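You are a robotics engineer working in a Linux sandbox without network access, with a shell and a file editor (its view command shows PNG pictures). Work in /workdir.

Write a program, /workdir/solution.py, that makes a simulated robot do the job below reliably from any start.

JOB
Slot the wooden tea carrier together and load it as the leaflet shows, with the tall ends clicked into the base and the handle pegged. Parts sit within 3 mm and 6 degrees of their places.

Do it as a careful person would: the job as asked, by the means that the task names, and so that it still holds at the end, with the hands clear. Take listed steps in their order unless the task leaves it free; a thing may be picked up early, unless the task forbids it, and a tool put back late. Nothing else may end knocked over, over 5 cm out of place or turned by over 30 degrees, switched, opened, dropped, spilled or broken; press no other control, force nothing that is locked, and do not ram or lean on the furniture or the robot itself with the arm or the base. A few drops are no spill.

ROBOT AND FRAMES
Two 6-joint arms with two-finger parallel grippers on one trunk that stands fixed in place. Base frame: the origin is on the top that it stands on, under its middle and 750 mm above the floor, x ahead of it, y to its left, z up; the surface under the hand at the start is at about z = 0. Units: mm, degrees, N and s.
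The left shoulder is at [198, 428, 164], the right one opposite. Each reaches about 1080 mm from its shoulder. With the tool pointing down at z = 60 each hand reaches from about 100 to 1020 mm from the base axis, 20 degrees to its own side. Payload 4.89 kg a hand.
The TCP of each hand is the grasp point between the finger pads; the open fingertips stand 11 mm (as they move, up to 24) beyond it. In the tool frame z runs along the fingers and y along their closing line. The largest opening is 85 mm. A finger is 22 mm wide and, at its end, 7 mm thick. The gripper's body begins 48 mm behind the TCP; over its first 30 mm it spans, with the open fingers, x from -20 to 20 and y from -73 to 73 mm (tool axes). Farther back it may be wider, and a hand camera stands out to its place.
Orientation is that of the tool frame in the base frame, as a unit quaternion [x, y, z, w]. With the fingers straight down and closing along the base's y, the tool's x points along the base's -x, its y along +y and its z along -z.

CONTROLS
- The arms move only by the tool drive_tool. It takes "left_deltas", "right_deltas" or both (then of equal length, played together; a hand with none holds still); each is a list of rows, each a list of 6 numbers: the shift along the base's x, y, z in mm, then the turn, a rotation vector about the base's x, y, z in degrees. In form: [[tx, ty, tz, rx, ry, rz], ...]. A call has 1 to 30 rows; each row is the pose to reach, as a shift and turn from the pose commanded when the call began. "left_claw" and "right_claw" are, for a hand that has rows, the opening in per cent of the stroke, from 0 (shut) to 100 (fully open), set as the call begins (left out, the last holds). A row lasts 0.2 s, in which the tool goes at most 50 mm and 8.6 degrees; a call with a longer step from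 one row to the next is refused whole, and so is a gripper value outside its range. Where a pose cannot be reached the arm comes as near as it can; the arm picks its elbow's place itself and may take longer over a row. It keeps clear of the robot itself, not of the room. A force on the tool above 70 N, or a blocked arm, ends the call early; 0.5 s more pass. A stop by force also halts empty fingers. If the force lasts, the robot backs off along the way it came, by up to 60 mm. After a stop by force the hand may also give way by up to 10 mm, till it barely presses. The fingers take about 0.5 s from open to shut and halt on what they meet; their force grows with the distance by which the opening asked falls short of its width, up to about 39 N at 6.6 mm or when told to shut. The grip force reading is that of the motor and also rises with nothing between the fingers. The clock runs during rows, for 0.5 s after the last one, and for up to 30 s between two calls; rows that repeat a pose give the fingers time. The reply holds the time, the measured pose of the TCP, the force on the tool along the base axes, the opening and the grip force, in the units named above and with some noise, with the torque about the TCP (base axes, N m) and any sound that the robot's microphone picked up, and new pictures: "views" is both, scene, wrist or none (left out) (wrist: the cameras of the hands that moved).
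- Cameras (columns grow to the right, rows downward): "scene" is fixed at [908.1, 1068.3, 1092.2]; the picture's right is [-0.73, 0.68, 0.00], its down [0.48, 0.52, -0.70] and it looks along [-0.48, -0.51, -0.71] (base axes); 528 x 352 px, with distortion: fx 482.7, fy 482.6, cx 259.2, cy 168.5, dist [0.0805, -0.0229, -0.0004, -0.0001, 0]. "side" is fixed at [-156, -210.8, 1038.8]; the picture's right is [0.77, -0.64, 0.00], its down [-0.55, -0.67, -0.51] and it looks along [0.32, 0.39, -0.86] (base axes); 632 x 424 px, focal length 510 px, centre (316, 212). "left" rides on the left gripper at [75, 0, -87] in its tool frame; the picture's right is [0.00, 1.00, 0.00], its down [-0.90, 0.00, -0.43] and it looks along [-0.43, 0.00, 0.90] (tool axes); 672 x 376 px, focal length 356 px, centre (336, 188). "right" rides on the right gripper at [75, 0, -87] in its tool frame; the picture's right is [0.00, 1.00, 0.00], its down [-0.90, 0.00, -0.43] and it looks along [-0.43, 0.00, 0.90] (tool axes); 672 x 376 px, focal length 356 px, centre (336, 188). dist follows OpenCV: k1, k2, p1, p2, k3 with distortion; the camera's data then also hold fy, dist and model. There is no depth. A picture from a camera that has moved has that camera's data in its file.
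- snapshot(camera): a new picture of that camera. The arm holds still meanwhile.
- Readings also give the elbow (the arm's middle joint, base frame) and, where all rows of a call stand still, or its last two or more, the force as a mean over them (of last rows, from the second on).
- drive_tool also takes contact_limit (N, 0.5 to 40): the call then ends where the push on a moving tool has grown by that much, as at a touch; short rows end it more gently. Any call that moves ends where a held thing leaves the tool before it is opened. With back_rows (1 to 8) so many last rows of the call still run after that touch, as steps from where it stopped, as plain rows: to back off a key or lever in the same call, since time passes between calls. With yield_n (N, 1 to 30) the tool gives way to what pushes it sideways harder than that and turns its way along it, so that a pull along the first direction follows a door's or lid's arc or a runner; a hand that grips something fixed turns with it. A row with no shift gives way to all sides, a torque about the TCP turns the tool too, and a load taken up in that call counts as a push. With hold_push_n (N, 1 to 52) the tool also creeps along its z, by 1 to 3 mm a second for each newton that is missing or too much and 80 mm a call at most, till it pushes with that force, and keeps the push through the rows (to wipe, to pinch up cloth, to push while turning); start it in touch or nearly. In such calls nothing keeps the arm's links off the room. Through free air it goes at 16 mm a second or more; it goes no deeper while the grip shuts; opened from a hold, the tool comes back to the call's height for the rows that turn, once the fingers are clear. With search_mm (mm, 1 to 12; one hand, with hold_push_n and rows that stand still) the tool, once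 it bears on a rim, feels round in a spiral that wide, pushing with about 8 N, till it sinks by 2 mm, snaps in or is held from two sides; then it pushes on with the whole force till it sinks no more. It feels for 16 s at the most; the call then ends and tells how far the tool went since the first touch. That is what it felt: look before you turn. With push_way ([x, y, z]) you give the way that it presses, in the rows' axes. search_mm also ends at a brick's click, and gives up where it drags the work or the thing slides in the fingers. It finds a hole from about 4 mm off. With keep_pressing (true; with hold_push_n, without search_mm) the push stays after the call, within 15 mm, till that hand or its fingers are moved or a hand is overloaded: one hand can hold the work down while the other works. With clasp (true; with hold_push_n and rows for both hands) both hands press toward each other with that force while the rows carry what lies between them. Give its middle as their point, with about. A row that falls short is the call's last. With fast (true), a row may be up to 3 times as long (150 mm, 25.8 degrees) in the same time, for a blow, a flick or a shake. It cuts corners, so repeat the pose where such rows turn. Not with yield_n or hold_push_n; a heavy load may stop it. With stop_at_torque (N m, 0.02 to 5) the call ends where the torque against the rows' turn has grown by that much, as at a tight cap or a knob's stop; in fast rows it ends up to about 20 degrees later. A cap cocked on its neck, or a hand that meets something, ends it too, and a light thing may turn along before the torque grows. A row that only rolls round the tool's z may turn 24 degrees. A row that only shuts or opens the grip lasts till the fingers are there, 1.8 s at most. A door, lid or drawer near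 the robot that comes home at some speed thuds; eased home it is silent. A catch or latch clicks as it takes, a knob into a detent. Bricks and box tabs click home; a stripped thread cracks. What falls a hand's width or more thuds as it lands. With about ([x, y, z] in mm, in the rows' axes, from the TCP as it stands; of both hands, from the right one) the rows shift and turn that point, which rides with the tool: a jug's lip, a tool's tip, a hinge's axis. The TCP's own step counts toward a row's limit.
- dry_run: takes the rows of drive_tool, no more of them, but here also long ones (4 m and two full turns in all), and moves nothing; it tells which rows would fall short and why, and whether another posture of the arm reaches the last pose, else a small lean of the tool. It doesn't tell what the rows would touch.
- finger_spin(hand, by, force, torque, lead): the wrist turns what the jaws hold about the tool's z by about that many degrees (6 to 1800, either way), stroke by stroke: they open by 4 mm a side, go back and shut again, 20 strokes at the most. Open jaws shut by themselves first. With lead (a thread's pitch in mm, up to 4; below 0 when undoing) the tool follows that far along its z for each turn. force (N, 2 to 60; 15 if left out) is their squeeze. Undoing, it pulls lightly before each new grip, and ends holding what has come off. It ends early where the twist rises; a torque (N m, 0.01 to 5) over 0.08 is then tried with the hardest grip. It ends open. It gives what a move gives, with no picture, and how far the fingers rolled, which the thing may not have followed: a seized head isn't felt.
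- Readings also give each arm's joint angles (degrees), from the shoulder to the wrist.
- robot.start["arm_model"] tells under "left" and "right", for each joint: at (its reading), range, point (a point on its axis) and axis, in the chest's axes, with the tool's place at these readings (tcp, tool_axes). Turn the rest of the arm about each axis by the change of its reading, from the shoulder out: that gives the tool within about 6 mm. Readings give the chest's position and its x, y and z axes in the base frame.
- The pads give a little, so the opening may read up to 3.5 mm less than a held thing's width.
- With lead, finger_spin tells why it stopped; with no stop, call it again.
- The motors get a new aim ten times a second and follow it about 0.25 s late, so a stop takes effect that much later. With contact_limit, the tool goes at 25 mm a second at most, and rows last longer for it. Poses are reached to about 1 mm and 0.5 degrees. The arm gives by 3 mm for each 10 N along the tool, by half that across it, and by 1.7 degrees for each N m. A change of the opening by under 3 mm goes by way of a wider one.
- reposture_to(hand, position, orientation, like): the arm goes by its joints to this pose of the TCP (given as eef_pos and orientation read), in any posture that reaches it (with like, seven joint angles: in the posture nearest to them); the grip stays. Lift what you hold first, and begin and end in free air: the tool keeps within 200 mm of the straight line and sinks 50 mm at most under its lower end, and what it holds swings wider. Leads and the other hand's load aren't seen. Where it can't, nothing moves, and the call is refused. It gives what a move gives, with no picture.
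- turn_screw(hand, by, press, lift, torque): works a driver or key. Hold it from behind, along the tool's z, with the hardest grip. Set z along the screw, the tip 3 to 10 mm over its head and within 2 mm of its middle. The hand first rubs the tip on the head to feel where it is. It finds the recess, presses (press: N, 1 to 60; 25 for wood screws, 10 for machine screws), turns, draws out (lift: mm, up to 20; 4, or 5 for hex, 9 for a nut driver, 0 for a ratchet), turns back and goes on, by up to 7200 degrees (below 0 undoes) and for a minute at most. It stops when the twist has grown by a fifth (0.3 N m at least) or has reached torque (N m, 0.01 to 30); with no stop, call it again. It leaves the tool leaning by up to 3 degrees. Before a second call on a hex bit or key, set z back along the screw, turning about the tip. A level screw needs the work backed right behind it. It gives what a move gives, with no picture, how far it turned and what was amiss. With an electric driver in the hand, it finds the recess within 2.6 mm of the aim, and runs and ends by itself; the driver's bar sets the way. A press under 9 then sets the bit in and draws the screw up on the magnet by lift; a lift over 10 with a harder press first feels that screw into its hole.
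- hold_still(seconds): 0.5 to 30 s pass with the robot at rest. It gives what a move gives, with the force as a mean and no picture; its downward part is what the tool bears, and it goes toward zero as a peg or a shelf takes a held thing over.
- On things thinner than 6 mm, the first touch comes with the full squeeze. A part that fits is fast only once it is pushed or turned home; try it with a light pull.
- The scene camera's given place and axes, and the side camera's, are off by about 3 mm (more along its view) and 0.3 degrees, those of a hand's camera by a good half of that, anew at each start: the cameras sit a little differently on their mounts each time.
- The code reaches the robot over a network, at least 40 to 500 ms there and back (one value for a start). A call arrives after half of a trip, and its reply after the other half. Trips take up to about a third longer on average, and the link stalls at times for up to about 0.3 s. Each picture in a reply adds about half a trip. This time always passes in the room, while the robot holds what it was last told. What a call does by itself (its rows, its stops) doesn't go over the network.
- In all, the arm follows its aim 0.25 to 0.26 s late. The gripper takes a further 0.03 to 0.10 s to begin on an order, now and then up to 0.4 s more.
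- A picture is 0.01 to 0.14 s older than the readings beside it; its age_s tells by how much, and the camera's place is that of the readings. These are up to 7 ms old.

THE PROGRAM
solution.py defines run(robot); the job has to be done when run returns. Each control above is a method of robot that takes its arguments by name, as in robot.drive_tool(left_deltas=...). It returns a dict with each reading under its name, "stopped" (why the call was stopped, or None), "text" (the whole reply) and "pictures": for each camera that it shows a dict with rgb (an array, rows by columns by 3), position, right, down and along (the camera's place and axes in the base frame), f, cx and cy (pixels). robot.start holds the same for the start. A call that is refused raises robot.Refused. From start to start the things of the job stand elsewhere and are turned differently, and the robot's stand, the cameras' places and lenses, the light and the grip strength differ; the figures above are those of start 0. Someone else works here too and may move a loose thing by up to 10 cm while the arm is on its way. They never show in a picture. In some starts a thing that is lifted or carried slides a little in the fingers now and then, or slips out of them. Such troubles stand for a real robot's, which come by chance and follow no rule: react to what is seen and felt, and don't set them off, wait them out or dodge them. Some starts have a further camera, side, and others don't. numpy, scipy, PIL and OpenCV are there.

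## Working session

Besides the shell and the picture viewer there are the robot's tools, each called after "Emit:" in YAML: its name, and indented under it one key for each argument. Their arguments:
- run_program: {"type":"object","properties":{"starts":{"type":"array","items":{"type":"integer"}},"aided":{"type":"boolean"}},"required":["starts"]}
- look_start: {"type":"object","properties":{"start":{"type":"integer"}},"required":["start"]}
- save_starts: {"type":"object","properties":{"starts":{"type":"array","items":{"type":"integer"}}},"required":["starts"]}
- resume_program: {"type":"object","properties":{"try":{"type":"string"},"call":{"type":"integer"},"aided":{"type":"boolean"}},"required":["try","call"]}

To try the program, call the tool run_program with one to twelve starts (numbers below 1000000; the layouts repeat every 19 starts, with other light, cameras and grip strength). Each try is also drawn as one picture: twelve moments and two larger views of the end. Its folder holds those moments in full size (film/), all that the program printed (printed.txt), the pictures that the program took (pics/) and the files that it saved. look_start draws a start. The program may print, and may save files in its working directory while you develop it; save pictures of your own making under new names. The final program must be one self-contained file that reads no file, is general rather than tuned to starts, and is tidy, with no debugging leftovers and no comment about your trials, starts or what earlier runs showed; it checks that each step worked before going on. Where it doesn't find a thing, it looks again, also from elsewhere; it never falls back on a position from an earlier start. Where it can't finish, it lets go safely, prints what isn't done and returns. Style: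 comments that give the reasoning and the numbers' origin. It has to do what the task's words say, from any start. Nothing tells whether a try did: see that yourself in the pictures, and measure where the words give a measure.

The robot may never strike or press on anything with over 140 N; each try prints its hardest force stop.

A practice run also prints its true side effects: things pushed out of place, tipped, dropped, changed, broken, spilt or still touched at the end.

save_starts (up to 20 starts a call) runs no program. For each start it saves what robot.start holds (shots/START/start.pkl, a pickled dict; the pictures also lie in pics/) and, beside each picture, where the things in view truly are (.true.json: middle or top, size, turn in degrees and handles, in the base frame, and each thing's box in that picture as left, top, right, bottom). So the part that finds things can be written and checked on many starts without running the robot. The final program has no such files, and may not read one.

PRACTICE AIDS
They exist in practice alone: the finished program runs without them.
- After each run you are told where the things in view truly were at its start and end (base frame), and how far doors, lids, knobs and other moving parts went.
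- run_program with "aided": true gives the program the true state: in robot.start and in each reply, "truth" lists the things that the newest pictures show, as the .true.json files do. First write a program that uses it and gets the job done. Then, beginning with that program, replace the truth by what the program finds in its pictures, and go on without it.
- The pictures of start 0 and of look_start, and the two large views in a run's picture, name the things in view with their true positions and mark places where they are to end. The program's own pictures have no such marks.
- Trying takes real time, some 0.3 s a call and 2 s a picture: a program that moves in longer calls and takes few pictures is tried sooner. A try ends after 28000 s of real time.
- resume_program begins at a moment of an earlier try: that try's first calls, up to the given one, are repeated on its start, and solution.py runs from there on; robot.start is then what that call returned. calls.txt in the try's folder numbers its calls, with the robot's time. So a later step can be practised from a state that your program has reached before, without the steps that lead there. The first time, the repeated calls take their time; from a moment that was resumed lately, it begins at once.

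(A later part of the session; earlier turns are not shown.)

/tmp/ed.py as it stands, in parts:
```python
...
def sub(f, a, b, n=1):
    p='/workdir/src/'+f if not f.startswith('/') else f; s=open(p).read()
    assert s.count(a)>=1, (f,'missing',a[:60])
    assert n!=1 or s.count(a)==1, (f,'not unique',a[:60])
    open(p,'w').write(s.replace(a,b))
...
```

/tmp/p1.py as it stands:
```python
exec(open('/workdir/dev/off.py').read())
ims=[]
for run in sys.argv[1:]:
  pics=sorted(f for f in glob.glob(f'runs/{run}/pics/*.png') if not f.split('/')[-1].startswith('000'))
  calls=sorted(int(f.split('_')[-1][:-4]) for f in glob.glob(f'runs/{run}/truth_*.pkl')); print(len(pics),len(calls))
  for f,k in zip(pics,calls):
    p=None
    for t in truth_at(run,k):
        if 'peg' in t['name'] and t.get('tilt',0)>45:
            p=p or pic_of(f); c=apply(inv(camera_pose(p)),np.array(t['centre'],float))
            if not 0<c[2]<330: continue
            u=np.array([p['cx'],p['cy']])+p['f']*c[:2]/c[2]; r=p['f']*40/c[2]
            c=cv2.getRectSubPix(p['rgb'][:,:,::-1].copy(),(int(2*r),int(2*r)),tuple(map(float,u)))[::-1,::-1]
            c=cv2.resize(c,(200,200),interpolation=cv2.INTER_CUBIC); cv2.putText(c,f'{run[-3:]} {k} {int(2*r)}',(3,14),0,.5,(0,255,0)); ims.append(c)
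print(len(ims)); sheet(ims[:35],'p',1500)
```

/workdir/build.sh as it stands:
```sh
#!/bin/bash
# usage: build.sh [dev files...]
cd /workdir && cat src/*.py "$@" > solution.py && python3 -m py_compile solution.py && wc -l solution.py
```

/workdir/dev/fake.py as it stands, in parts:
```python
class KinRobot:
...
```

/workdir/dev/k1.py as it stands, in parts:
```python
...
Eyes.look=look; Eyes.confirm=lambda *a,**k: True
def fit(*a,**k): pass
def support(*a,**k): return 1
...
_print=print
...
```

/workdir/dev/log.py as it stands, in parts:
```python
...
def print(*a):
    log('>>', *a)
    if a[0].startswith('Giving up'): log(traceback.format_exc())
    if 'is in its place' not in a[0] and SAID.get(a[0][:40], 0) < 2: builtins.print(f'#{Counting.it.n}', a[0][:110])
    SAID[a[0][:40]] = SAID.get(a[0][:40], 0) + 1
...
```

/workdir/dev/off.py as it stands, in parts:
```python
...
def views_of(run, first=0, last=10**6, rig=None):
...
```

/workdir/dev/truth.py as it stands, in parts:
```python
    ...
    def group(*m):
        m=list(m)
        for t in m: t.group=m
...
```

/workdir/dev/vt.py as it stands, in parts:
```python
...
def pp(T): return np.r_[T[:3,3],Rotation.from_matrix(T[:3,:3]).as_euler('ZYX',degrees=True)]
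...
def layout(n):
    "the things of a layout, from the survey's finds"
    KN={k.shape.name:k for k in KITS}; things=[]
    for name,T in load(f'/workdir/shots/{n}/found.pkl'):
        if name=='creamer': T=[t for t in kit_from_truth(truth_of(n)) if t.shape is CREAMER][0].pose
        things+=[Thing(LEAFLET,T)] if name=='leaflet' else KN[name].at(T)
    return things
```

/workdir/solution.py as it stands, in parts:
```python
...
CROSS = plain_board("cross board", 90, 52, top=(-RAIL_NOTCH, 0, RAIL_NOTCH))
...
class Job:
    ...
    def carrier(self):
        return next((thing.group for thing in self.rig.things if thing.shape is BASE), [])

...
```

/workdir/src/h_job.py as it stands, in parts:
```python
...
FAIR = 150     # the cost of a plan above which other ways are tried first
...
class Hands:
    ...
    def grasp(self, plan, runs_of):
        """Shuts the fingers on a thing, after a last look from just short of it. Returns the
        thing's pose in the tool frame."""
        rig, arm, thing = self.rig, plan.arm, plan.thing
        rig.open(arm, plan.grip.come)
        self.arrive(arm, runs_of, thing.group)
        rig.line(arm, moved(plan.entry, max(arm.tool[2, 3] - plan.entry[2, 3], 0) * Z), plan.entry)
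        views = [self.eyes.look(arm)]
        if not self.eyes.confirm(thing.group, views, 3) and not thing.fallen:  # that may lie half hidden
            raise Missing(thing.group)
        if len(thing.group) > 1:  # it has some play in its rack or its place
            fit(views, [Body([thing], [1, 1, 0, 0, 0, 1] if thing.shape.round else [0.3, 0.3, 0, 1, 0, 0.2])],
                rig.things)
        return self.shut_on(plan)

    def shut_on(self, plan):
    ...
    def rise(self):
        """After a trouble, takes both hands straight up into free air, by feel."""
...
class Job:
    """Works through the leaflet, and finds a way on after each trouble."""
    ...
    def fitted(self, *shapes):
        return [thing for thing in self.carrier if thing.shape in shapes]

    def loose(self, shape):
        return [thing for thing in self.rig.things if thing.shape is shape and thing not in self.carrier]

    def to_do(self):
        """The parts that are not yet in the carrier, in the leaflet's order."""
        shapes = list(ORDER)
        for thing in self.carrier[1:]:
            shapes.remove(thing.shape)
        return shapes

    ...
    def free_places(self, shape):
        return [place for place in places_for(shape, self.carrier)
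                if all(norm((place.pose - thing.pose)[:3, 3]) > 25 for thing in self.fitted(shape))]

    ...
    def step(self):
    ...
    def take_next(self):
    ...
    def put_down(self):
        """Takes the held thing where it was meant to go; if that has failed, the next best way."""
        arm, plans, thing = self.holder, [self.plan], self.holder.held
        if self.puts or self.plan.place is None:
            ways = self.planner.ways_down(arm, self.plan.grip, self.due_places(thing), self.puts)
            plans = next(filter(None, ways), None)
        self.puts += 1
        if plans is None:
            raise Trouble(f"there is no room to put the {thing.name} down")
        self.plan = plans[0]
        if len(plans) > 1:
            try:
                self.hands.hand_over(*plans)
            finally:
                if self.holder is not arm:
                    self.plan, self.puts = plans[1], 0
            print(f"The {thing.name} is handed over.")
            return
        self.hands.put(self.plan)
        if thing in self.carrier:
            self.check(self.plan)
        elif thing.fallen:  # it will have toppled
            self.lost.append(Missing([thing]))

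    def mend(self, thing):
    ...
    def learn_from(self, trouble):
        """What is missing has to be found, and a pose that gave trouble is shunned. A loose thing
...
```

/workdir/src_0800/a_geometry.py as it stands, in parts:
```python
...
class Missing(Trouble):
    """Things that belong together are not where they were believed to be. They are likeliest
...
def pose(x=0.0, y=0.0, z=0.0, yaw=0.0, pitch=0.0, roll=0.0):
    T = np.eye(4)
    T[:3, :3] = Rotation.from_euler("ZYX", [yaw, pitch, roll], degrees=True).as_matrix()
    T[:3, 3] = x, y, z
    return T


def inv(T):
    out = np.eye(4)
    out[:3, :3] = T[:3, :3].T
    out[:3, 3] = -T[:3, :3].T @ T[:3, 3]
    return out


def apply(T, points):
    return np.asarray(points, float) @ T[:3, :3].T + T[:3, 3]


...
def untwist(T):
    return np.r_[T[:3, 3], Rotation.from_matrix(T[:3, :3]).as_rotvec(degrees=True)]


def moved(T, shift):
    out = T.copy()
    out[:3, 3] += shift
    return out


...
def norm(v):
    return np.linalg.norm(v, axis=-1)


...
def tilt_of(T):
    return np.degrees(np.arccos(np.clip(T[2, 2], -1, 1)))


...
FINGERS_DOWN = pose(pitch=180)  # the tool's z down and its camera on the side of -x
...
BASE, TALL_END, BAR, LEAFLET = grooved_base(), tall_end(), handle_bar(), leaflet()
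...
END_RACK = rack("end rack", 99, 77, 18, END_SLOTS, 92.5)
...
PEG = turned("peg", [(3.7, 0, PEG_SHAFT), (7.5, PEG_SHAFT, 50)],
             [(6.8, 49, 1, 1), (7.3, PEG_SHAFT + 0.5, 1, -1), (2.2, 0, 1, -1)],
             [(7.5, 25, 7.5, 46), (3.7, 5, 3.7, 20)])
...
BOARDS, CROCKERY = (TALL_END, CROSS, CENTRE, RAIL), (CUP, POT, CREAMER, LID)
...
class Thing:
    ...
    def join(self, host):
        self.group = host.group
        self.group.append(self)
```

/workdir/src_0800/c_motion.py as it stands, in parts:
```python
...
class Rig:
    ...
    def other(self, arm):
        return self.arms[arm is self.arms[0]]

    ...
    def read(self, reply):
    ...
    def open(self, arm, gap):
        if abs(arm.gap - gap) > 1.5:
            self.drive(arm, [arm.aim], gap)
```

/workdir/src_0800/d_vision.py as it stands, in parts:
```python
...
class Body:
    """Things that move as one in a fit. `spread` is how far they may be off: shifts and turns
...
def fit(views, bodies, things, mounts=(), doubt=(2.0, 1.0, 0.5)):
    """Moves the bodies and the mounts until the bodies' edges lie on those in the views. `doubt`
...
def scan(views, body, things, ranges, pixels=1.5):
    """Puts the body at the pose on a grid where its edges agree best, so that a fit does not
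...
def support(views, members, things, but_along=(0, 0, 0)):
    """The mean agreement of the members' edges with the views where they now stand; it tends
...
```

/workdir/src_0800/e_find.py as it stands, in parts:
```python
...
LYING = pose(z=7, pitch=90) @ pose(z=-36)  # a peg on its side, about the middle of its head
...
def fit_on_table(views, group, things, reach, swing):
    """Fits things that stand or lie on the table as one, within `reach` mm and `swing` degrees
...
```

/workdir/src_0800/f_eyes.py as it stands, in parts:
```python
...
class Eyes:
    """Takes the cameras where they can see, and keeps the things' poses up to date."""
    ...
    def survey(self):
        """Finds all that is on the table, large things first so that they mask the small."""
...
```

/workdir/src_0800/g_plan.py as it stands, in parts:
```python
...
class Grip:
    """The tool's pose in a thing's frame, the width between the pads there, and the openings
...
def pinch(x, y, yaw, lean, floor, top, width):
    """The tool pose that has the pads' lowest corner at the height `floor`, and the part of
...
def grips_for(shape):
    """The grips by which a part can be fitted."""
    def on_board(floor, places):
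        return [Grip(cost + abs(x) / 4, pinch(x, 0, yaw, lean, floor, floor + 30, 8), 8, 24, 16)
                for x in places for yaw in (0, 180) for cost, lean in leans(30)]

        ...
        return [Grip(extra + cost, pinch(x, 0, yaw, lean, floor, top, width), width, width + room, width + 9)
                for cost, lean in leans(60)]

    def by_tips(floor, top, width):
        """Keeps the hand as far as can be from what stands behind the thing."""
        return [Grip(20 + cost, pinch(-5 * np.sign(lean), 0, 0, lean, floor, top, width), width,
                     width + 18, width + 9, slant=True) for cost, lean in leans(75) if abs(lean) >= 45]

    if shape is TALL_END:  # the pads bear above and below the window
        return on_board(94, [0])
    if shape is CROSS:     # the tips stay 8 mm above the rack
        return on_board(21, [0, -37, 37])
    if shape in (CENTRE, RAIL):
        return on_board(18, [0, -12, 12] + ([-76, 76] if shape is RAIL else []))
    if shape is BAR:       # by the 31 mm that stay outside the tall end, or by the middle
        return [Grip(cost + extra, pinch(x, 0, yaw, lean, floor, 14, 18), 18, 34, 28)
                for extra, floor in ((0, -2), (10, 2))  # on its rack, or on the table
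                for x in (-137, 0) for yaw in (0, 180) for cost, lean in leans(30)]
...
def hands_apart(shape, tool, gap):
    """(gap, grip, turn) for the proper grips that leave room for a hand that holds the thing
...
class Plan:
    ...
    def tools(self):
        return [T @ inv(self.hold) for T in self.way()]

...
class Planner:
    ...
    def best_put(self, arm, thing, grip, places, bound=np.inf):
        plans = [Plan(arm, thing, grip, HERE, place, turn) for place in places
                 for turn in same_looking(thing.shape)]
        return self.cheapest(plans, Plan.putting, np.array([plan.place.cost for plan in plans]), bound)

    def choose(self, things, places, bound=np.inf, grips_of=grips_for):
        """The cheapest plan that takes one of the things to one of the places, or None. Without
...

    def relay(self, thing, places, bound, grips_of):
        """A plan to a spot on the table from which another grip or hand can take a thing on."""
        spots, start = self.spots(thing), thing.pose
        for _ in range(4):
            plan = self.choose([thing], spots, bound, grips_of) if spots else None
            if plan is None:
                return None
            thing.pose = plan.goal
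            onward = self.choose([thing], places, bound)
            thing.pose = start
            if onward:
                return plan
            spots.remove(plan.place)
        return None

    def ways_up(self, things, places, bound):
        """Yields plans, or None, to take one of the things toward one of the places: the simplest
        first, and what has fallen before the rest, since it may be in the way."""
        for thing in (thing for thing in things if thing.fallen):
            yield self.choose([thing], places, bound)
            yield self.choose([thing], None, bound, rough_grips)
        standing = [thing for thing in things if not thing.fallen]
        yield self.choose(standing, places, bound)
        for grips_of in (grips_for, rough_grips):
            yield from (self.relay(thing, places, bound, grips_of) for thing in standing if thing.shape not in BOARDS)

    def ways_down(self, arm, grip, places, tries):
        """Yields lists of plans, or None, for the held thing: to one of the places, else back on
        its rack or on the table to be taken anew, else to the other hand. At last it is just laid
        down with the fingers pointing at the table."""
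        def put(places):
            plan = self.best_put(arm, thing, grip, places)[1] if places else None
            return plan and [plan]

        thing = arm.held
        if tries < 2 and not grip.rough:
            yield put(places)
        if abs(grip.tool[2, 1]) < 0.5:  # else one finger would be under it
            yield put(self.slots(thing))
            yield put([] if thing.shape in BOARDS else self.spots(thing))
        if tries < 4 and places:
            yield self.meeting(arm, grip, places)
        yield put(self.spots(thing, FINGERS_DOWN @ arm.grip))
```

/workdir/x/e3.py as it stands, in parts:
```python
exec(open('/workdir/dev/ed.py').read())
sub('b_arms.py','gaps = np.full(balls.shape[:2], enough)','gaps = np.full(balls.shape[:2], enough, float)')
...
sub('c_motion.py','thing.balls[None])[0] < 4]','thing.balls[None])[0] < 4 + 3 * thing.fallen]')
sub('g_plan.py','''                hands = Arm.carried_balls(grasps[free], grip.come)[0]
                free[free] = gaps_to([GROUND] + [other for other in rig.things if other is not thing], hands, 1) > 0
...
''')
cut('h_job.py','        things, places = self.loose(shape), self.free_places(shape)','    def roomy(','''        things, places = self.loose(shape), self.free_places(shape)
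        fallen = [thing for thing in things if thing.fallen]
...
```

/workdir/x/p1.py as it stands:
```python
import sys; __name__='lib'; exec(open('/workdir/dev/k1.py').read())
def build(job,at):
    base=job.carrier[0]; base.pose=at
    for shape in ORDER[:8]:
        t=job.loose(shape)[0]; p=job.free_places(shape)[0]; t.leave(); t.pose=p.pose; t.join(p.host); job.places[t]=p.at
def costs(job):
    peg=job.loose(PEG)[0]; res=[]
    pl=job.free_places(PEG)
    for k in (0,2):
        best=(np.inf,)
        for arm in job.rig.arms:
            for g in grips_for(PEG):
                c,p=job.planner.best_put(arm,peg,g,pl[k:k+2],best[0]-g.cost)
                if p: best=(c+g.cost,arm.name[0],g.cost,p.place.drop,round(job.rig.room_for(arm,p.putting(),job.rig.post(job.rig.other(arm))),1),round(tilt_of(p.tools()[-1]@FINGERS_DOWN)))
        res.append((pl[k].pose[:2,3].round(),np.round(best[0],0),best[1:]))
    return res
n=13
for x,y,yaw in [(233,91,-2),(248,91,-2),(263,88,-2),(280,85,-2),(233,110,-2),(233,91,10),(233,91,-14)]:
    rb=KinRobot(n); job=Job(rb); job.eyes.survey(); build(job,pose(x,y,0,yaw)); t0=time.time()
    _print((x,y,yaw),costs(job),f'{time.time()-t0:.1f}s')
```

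View /workdir/x/m2.png

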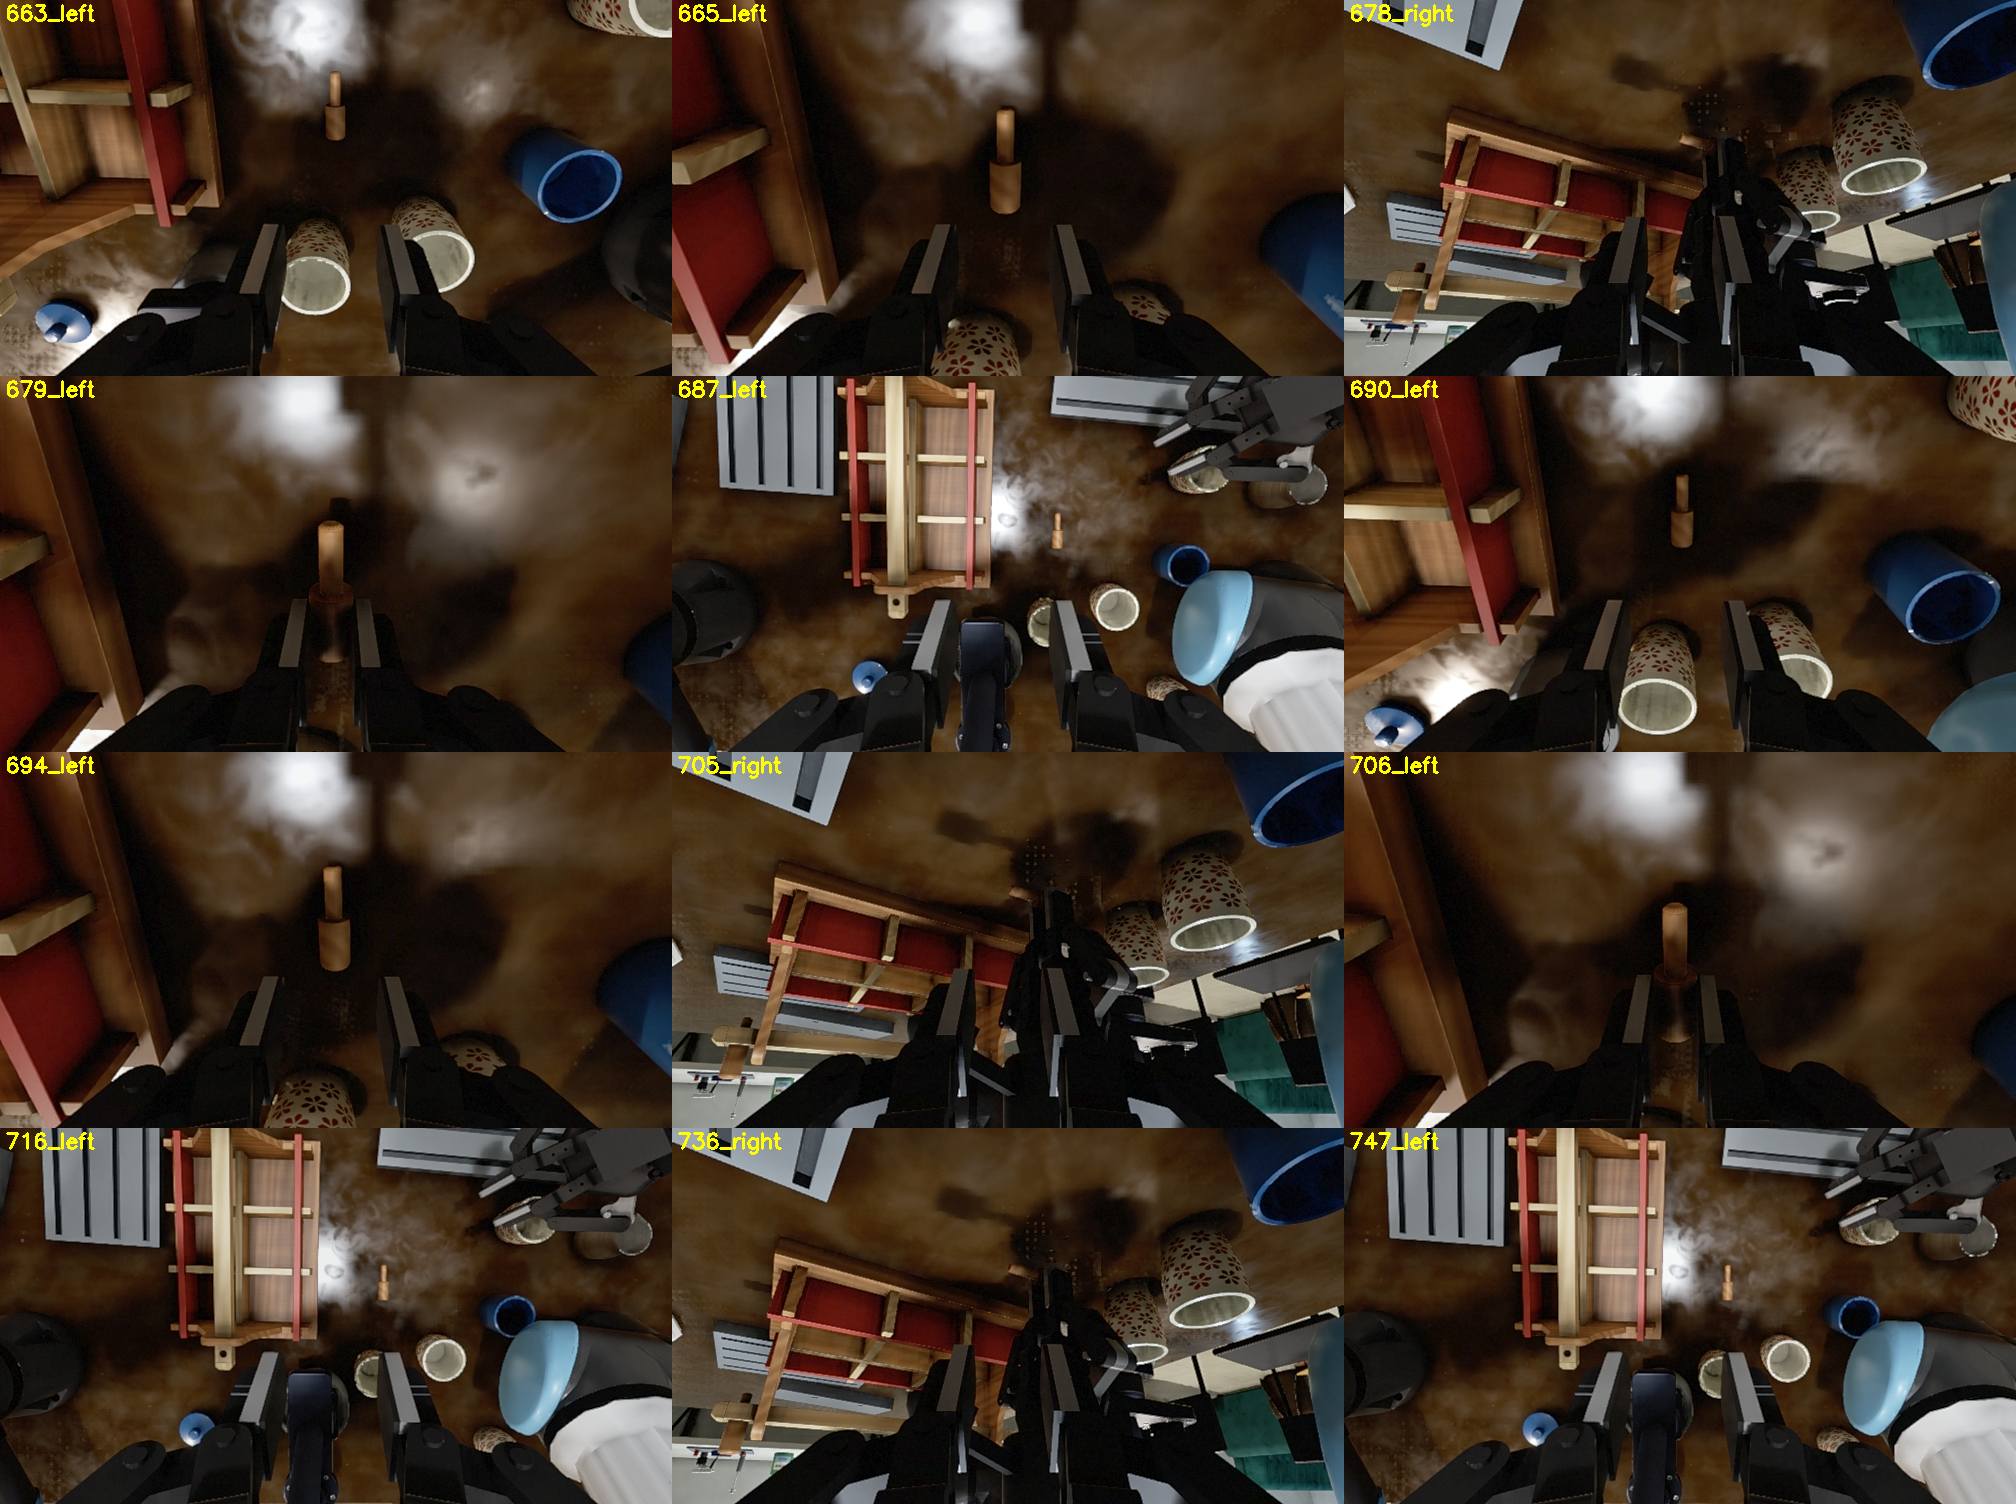

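```bash
cd /workdir; cat > x/p3.py <<'E'
exec(open('/workdir/x/p1.py').read().split('n=13')[0])
n=13
for shift in map(float,sys.argv[1:]):
    rb=KinRobot(n); job=Job(rb); job.eyes.survey(); build(job,pose(233,91,0,-2)); out=[]
    a,b=sorted(job.loose(PEG),key=lambda t:-t.pose[0,3]); p=max(job.free_places(PEG),key=lambda p:p.pose[0,3]); a.pose=p.pose; a.join(p.host); job.places[a]=job.places[p.host]@p.at
    bar=job.fitted(BAR)[0]
    for t in (bar,a): t.pose=moved(t.pose,shift*X)
    b.pose=pose(177,-101,0,180)@LYING; b.fallen=True
    t0=time.time(); job.take_next(); arm=job.holder; g=job.plan.grip
    _print(shift,arm.name,g.cost,g.rough,pp(g.tool),f'{time.time()-t0:.1f}s')
    pl=job.free_places(PEG); taker=job.rig.other(arm)
    opts=hands_apart(PEG,inv(arm.grip),g.come)
    _print(len(opts),[(round(gap),pr.cost,np.round(job.planner.best_put(taker,b,pr,pl)[0])) for gap,pr,turn in opts[:10]])
    for k,w in enumerate(job.planner.ways_down(arm,g,pl,0)): _print(k,w and len(w),f'{time.time()-t0:.1f}s')
E
(python3 x/p3.py 0 2 > x/o1 2>&1 &  python3 x/p3.py -2 1 > x/o2 2>&1; wait); cat x/o1 x/o2
```

```text
0.0 left 112.5 True [ 19.96   0.    37.     0.   -90.     0.  ] 2.5s
0 []
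0 None 2.5s
1 None 2.5s
2 None 2.6s
3 1 3.7s
2.0 left 112.5 True [ 19.96   0.    37.     0.   -90.     0.  ] 0.9s
0 []
0 None 0.9s
1 None 0.9s
2 None 1.0s
3 1 2.0s
-2.0 left 112.5 True [ 19.96   0.    37.     0.   -90.     0.  ] 2.6s
0 []
0 None 2.6s
1 None 2.6s
2 None 2.7s
3 1 3.9s
1.0 left 112.5 True [ 19.96   0.    37.     0.   -90.     0.  ] 0.8s
0 []
0 None 0.8s
1 None 0.9s
2 None 0.9s
3 1 2.1s
```

```bash
cd /workdir; cat > x/e1.py <<'E'
exec(open('/workdir/dev/ed.py').read())
sub('h_job.py','''            raise Missing(thing.group)
        if len(thing.group) > 1:  # it has some play in its rack or its place
''','''            raise Missing(thing.group)
        if thing.shape is TALL_END and thing.group[0].shape is END_RACK:
            # Top-heavy as it is, it can rest against either edge of its slot: 2 mm of play in 13.
            scan(views, Body([thing]), rig.things, [0, 0, 0, 8, 0, 0])
        if len(thing.group) > 1:  # it has some play in its rack or its place
''')
sub('h_job.py','''        elif thing.fallen:  # it will have toppled
            self.lost.append(Missing([thing]))
''','''        elif thing.fallen:  # it will have toppled; should it lie awkwardly, it is not laid down so again
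            self.planner.shunned.append((arm, self.plan.tools()[-1]))
            self.lost.append(Missing([thing]))
''')
sub('g_plan.py','''    def on_board(floor, places):
        return [Grip(cost + abs(x) / 4, pinch(x, 0, yaw, lean, floor, floor + 30, 8), 8, 24, 16)''','''    def on_board(floor, places, come=24):
        return [Grip(cost + abs(x) / 4, pinch(x, 0, yaw, lean, floor, floor + 30, 8), 8, come, 16)''')
sub('g_plan.py','''    if shape is TALL_END:  # the pads bear above and below the window
        return on_board(94, [0])''','''    if shape is TALL_END:  # the pads bear above and below the window; its top may lean 12 mm aside
        return on_board(94, [0], 36)''')
E
python3 x/e1.py; cat > x/l2.py <<'E'
exec(open('/workdir/dev/off.py').read())
for run in sys.argv[1:]:
    n=int(run.split('start')[1]); rig,views=views_of(run,0,310 if n==149 else 150); res=[]
    for k,v in views.items():
        things=layout(n%19); g=[t for t in things if t.shape is END_RACK][0].group
        tcp=(v.mount@inv(v.arm.lens))[:3,3]
        ends=[t for t in g if t.shape is TALL_END and norm((t.pose[:3,3]-tcp)[:2])<25 and tcp[2]<200]
        if not ends: continue
        t=ends[0]; s=fit_on_table([v],g,things,9,3); T=t.pose
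        scan([v],Body([t]),things,[0,0,0,8,0,0]); a=untwist(inv(T)@t.pose)[3]
        fit([v],[Body([t],[0.3,0.3,0,1,0,0.2])],things)
        res.append(f'{k}:{a:.1f}/{untwist(inv(T)@t.pose)[3]:.1f}({support([v],[t],things):.2f})')
    print(n,' '.join(res),flush=True)
E
(python3 x/l2.py 043_start149 043_start147 043_start148 043_start150 043_start151 043_start152 040_start135 040_start136 040_start137 040_start138 > x/o1 2>&1 & python3 x/l2.py 043_start153 043_start154 043_start160 043_start163 043_start165 043_start184 040_start139 040_start140 040_start141 040_start142 040_start143 040_start144 040_start145 > x/o2 2>&1; wait); cat x/o1 x/o2
```

```text
149 54:4.3/4.4(0.45) 56:4.3/4.5(0.60) 66:4.3/4.6(0.53) 68:4.3/3.9(0.44) 80:4.7/4.8(0.44) 82:5.1/5.2(0.46) 91:6.6/7.0(0.61) 93:6.7/7.0(0.61) 101:-0.0/-0.0(0.67) 103:-0.0/-0.0(0.65) 151:7.9/7.8(0.65) 153:7.7/8.1(0.64) 164:7.0/7.6(0.39) 166:-1.8/-1.9(0.25) 176:-7.8/-7.8(0.00) 178:-7.9/-7.9(0.00) 189:7.2/7.4(0.41) 191:7.3/7.7(0.41) 201:7.3/7.3(0.42) 203:3.2/3.2(0.35) 212:3.3/3.3(0.41) 214:-1.7/-0.8(0.14) 223:7.8/8.0(0.55) 225:7.8/8.0(0.58) 235:-7.7/-7.7(0.00) 237:-7.8/-7.8(0.00) 246:7.5/7.5(0.41) 248:7.3/7.5(0.42) 256:7.3/7.6(0.44) 258:7.4/7.5(0.47) 266:-7.9/-7.9(0.00) 268:-7.6/-7.6(0.00) 279:3.3/3.3(0.32) 281:4.0/4.0(0.30) 290:7.9/8.6(0.51) 292:3.1/2.8(0.29) 300:7.5/7.5(0.41) 302:7.3/7.5(0.45)
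147 47:-0.4/-0.2(0.64) 50:-0.3/-0.3(0.74) 83:0.0/0.1(0.66) 85:-0.0/0.1(0.71)
148 55:-0.0/0.0(0.71) 58:-0.0/0.1(0.75) 89:0.4/0.1(0.75) 91:0.3/0.1(0.73)
150 45:0.0/-0.0(0.65) 47:-0.0/-0.1(0.71) 78:0.0/0.0(0.71) 80:-0.0/-0.1(0.67)
151 47:-0.0/0.1(0.58) 49:0.0/0.1(0.63) 83:0.0/0.1(0.63) 85:-0.0/-0.0(0.73)
152 53:-0.0/-0.1(0.73) 55:-0.0/-0.1(0.73) 89:0.0/-0.2(0.67) 91:-0.3/-0.2(0.70)
135 48:-0.4/-0.2(0.65) 50:-0.3/-0.2(0.71)
136 46:-0.0/-0.1(0.66) 48:-0.0/-0.1(0.68) 75:0.4/0.2(0.68) 77:0.3/0.2(0.72)
137 51:-0.0/0.0(0.74) 54:-0.0/-0.1(0.75) 84:-0.0/-0.0(0.67) 86:0.0/-0.0(0.70)
138 45:0.4/0.1(0.63) 48:0.3/0.3(0.73) 79:-0.0/0.1(0.66) 81:-0.0/0.1(0.69)
153 50:0.4/0.2(0.57) 52:0.3/0.2(0.62) 97:-0.0/0.1(0.66) 99:-0.0/0.2(0.61) 149:0.3/-0.0(0.07)
154 48:-0.4/-0.2(0.58) 50:-0.3/-0.2(0.64) 83:-0.4/-0.3(0.68) 86:-0.3/-0.3(0.66)
160 55:0.4/0.0(0.64) 57:-0.0/0.1(0.65)
163 48:0.4/0.2(0.61) 50:0.3/0.3(0.66) 135:0.0/-0.0(0.71) 137:0.0/-0.1(0.67)
165 53:0.0/-0.2(0.66) 56:-0.0/-0.1(0.72) 105:-0.4/-0.2(0.71) 107:-0.3/-0.0(0.74)
184 42:-0.0/-0.2(0.64) 44:0.0/0.0(0.71) 100:0.0/-0.1(0.64) 102:0.0/-0.0(0.70)
139 53:-0.0/-0.0(0.70) 55:-0.0/-0.0(0.73) 86:0.0/-0.0(0.66) 88:0.0/-0.0(0.69)
140 59:0.4/-0.1(0.67) 62:-0.0/-0.0(0.72) 91:-0.4/-0.2(0.64) 93:-0.3/-0.2(0.68)
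141 61:0.0/0.0(0.70) 63:-0.3/0.1(0.71) 143:0.0/0.1(0.71) 145:-0.0/0.1(0.74)
142 47:0.0/-0.1(0.62) 49:-0.0/-0.1(0.71) 79:0.0/0.0(0.66) 81:0.0/0.0(0.69)
143 51:0.0/0.1(0.69) 53:-0.0/0.0(0.68) 87:-0.0/0.1(0.69) 89:0.0/-0.0(0.67)
144 55:0.4/0.3(0.69) 58:0.3/0.3(0.68) 108:-0.0/-0.1(0.70) 110:-0.0/0.1(0.69)
145 49:0.4/0.2(0.66) 51:0.3/0.2(0.63) 79:-0.4/-0.0(0.65) 81:0.0/0.1(0.65)
```

```bash
cd /workdir; cat > x/p4.py <<'E'
exec(open('/workdir/x/p1.py').read().split('n=13')[0])
def again(s,group,near,hints):
    t=group[0]; out.append(f'[lies {pp(t.pose@inv(LYING))[[0,1,3]].round()}]')
    if t.shape is PEG and t.fallen:
        d=t.pose[:3,2]; c=apply(t.pose,(0,0,36)); t.pose=pose(c[0],c[1],0,np.degrees(np.arctan2(d[1],d[0])))@LYING
Eyes.find_again=again
n=13
cases=eval(sys.argv[1])
for x,y,yaw in cases:
    rb=KinRobot(n); job=Job(rb); job.eyes.survey(); build(job,pose(233,91,0,-2)); out=[]
    a,b=sorted(job.loose(PEG),key=lambda t:-t.pose[0,3]); p=max(job.free_places(PEG),key=lambda p:p.pose[0,3]); a.pose=p.pose; a.join(p.host); job.places[a]=job.places[p.host]@p.at
    job.rig.clicks=2
    b.pose=pose(x,y,0,yaw)@LYING; b.fallen=True
    t0=time.time()
    for k in range(40):
        try: job.step()
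        except Trouble as e: out.append(f'<<{e}>>'); job.learn_from(e); job.hands.rise()
        if job.to_do()[0] is not PEG: break
    _print((x,y,yaw),k,f'{time.time()-t0:.0f}s',' '.join(out)[:600],flush=True)
E
(python3 x/p4.py "[(177,-101,180),(177,-101,130),(177,-101,200),(150,-60,90),(300,-100,170)]" > x/o1 2>&1 &  python3 x/p4.py "[(177,-101,160),(177,-101,230),(60,150,180),(60,150,90),(380,-60,0)]" > x/o2 2>&1; wait); cat x/o1 x/o2
```

```text
(177, -101, 180) 21 24s peg:l>? [lies [ 169. -100.  180.]] peg:r>? [lies [ 169. -100.  180.]] peg:l>? [lies [ 169. -100.  180.]] peg:r>? [lies [ 169. -100.  180.]] peg:r>? [lies [ 532. -252.  135.]] peg:r>? [lies [ 532. -252.  135.]] peg:l15>? peg:l
(177, -101, 130) 22 23s peg:l>? [lies [172. -92. 135.]] peg:r>? [lies [172. -92. 135.]] peg:l>? [lies [172. -92. 135.]] peg:r>? [lies [172. -92. 135.]] peg:r>? [lies [ 520. -249.   90.]] peg:r>? [lies [ 520. -249.   90.]] peg:r>? [lies [ 371. -440.    0.]] peg:r45
(177, -101, 200) 16 13s peg:r>? [lies [ 169. -100.  180.]] peg:l>? [lies [ 169. -100.  180.]] peg:r>? [lies [ 169. -100.  180.]] peg:l>? [lies [ 169. -100.  180.]] peg:l>? (noview) [lies [529. 340. 180.]] peg:r45
(150, -60, 90) 4 4s peg:l>? [lies [ 180. -109.   90.]] peg:r35
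(300, -100, 170) 1 2s peg:r45
(177, -101, 160) 21 25s peg:l>? [lies [ 169. -100.  180.]] peg:r>? [lies [ 169. -100.  180.]] peg:l>? [lies [ 169. -100.  180.]] peg:r>? [lies [ 169. -100.  180.]] peg:r>? [lies [ 532. -252.  135.]] peg:r>? [lies [ 532. -252.  135.]] peg:l15>? peg:l
(177, -101, 230) 19 18s peg:l>? [lies [ 172. -108. -135.]] peg:r>? [lies [ 172. -108. -135.]] peg:l>? [lies [ 172. -108. -135.]] peg:l>? [lies [520. 349. -90.]] peg:l>? [lies [520. 349. -90.]] peg:l>? [lies [460. 449. -90.]] peg:l45
(60, 150, 180) 1 5s peg:l45
(60, 150, 90) 4 6s peg:l>? [lies [187. -89.  90.]] peg:r35
(380, -60, 0) 4 5s peg:l>? [lies [ 231. -100.    0.]] peg:r45
```

```bash
cd /workdir; grep -n "def load" -B2 -A6 src/b_arms.py; cat > x/e2.py <<'E'
exec(open('/workdir/dev/ed.py').read())
sub('g_plan.py','''    def relay(self, thing, places, bound, grips_of):
        """A plan to a spot on the table from which another grip or hand can take a thing on."""
        spots, start = self.spots(thing), thing.pose
        for _ in range(4):
            plan = self.choose([thing], spots, bound, grips_of) if spots else None
            if plan is None:
                return None
            thing.pose = plan.goal
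            onward = self.choose([thing], places, bound)
            thing.pose = start
            if onward:
                return plan
            spots.remove(plan.place)
        return None
''','''    def relay(self, plan_to, spots, places, bound, tries):
        """A plan_to(spots) that leaves its thing where another grip or hand can take it on to one
        of the places; or None."""
        for _ in range(tries):
            plan = plan_to(spots) if spots and places else None
            if plan is None:
                return None
            thing, arm = plan.thing, plan.arm
            now = thing.pose, thing.fallen, arm.held
            thing.pose, thing.fallen, arm.held = plan.goal, tilt_of(plan.goal) > 1, None
            onward = self.choose([thing], places, bound)
            thing.pose, thing.fallen, arm.held = now
            if onward:
                return plan
            spots = [spot for spot in spots if spot is not plan.place]
        return None
''')
sub('g_plan.py','''        for grips_of in (grips_for, rough_grips):
            yield from (self.relay(thing, places, bound, grips_of) for thing in standing if thing.shape not in BOARDS)
''','''        for grips_of, thing in itertools.product((grips_for, rough_grips), standing):
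            if thing.shape not in BOARDS:
                yield self.relay(lambda spots: self.choose([thing], spots, bound, grips_of),
                                 self.spots(thing), places, bound, 4)
''')
sub('g_plan.py','''        down with the fingers pointing at the table."""
        def put(places):
            plan = self.best_put(arm, thing, grip, places)[1] if places else None
            return plan and [plan]

        thing = arm.held
''','''        down with the fingers pointing at the table, if possible so that it can be taken on."""
        def plan_to(places):
            return self.best_put(arm, thing, grip, places)[1] if places else None

        def put(places):
            plan = plan_to(places)
            return plan and [plan]

        thing = arm.held
''')
sub('g_plan.py','''        yield put(self.spots(thing, FINGERS_DOWN @ arm.grip))''','''        spots = self.spots(thing, FINGERS_DOWN @ arm.grip)
        plan = self.relay(plan_to, spots, places, FAIR, 12)
        yield [plan] if plan else put(spots)''')
E
python3 x/e2.py
(python3 x/p4.py "[(177,-101,180),(177,-101,130),(177,-101,200),(150,-60,90),(300,-100,170)]" > x/o1 2>&1 &  python3 x/p4.py "[(177,-101,160),(177,-101,230),(60,150,180),(60,150,90),(380,-60,0)]" > x/o2 2>&1; wait); cat x/o1 x/o2
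```

```text
173-
174-    @property
175:    def load(self):
176-        return (self.held.shape, self.grip) if self.held else None
177-
178-    def hold(self, thing, grip):
179-        self.held, self.grip, self.held_width = thing, grip, self.gap
180-
181-    def bare_balls(self, q, gap):
(177, -101, 180) 4 9s peg:l>? [lies [ 180. -109.   90.]] peg:r35
(177, -101, 130) 4 5s peg:l>? [lies [ 180. -109.   90.]] peg:r35
(177, -101, 200) 4 6s peg:r>? [lies [ 180. -131.  -90.]] peg:l35
(150, -60, 90) 4 4s peg:l>? [lies [ 180. -109.   90.]] peg:r35
(300, -100, 170) 1 2s peg:r45
(177, -101, 160) 4 9s peg:l>? [lies [ 180. -109.   90.]] peg:r35
(177, -101, 230) 4 4s peg:l>? [lies [ 180. -131.  -90.]] peg:l35
(60, 150, 180) 1 5s peg:l45
(60, 150, 90) 4 7s peg:l>? [lies [187. -89.  90.]] peg:r35
(380, -60, 0) 4 5s peg:l>? [lies [ 231. -100.    0.]] peg:r45
```

```bash
cd /workdir; ./build.sh; cat > x/p5.py <<'E'
import sys; __name__='lib'; exec(open('/workdir/dev/k1.py').read())
for n in map(int,sys.argv[1:]):
    rb=KinRobot(n); job=Job(rb); job.eyes.survey(); out=[]; t0=time.time()
    for k in range(20):
        try: job.step()
        except Trouble as e: out.append(f'<<{e}>>'); job.learn_from(e); job.hands.rise()
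        if job.to_do()[0] is CROSS and not job.holder: break
    _print(n,f'{time.time()-t0:.0f}s',pp(job.carrier[0].pose)[[0,1,3]].round(),' '.join(out)[:300],flush=True)
E
export OMP_NUM_THREADS=1; (python3 x/p5.py 0 1 2 3 4 5 6 7 8 9 > x/o1 2>&1 &  python3 x/p5.py 10 11 12 13 14 15 16 17 18 > x/o2 2>&1; wait); cat x/o1 x/o2; awk 'length>118' solution.py | wc -l; python3 -m pyflakes solution.py 2>&1 | head
```

```text
3149 solution.py
Traceback (most recent call last):
  File "/workdir/x/p5.py", line 5, in <module>
    try: job.step()
         ~~~~~~~~^^
  File "<string>", line 2872, in step
  File "<string>", line 2909, in take_next
  File "<string>", line 2540, in take
  File "<string>", line 19, in grasp
  File "<string>", line 2513, in grasp
  File "<string>", line 1276, in scan
AttributeError: 'Sight' object has no attribute 'blurred'
Traceback (most recent call last):
  File "/workdir/x/p5.py", line 5, in <module>
    try: job.step()
         ~~~~~~~~^^
  File "<string>", line 2872, in step
  File "<string>", line 2909, in take_next
  File "<string>", line 2540, in take
  File "<string>", line 19, in grasp
  File "<string>", line 2513, in grasp
  File "<string>", line 1276, in scan
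AttributeError: 'Sight' object has no attribute 'blurred'
0
python3.13: No module named pyflakes
```

```bash
cd /workdir; sed -i 's/^def fit(\*a,\*\*k): pass/def fit(*a,**k): pass\ndef scan(*a,**k): pass/' dev/k1.py; export OMP_NUM_THREADS=1; (python3 x/p5.py 0 1 2 3 4 5 6 7 8 9 > x/o1 2>&1 &  python3 x/p5.py 10 11 12 13 14 15 16 17 18 > x/o2 2>&1; wait); cat x/o1 x/o2 | sed 's/ (T\[[^]]*\])//g'
```

```text
0 2s [302. 193.  89.] tal:l tal:l
1 2s [303. -86.  90.] tal:l tal:l
2 2s [323.  97. 155.] tal:r tal:l
3 2s [314.  89.  92.] tal:r tal:l
4 2s [325. 106. 103.] tal:r tal:l
5 2s [339. -10.  82.] tal:l tal:l
6 2s [377. -11.  88.] tal:l tal:l
7 1s [296. 186.  89.] tal:l tal:l
8 10s [ 92. 166. 178.] tal:l cre:l30>T tal:l>[ 50. -87.   0.] tal:l
9 2s [290.  81. 174.] tal:r tal:l
10 1s [296. 198.  90.] tal:l tal:l
11 4s [193. 139.  58.] tal:r tal:r>[-86.  34. -40.] tal:l
12 2s [349. 214.  96.] tal:l tal:l
13 10s [230.  89.  -1.] tal:l tal:l>[-20. -27. -12.] tal:l
14 2s [253. 159. 172.] tal:r tal:l
15 1s [294. 201.  90.] tal:l tal:l
16 3s [302. 187. 176.] tal:l tal:l>[15. -0.  0.] tal:l15
17 2s [341.   7.  22.] tal:l tal:l
18 2s [294. 147.  90.] tal:r tal:l
```

```bash
cd /workdir; ./build.sh; cp solution.py cand_0846.py; rm -rf src_0846; cp -r src src_0846; python3 -c "import ast;ast.parse(open('solution.py').read())"; diff cand_0800.py solution.py | grep -c '^[<>]'
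```

```text
3149 solution.py
49
```

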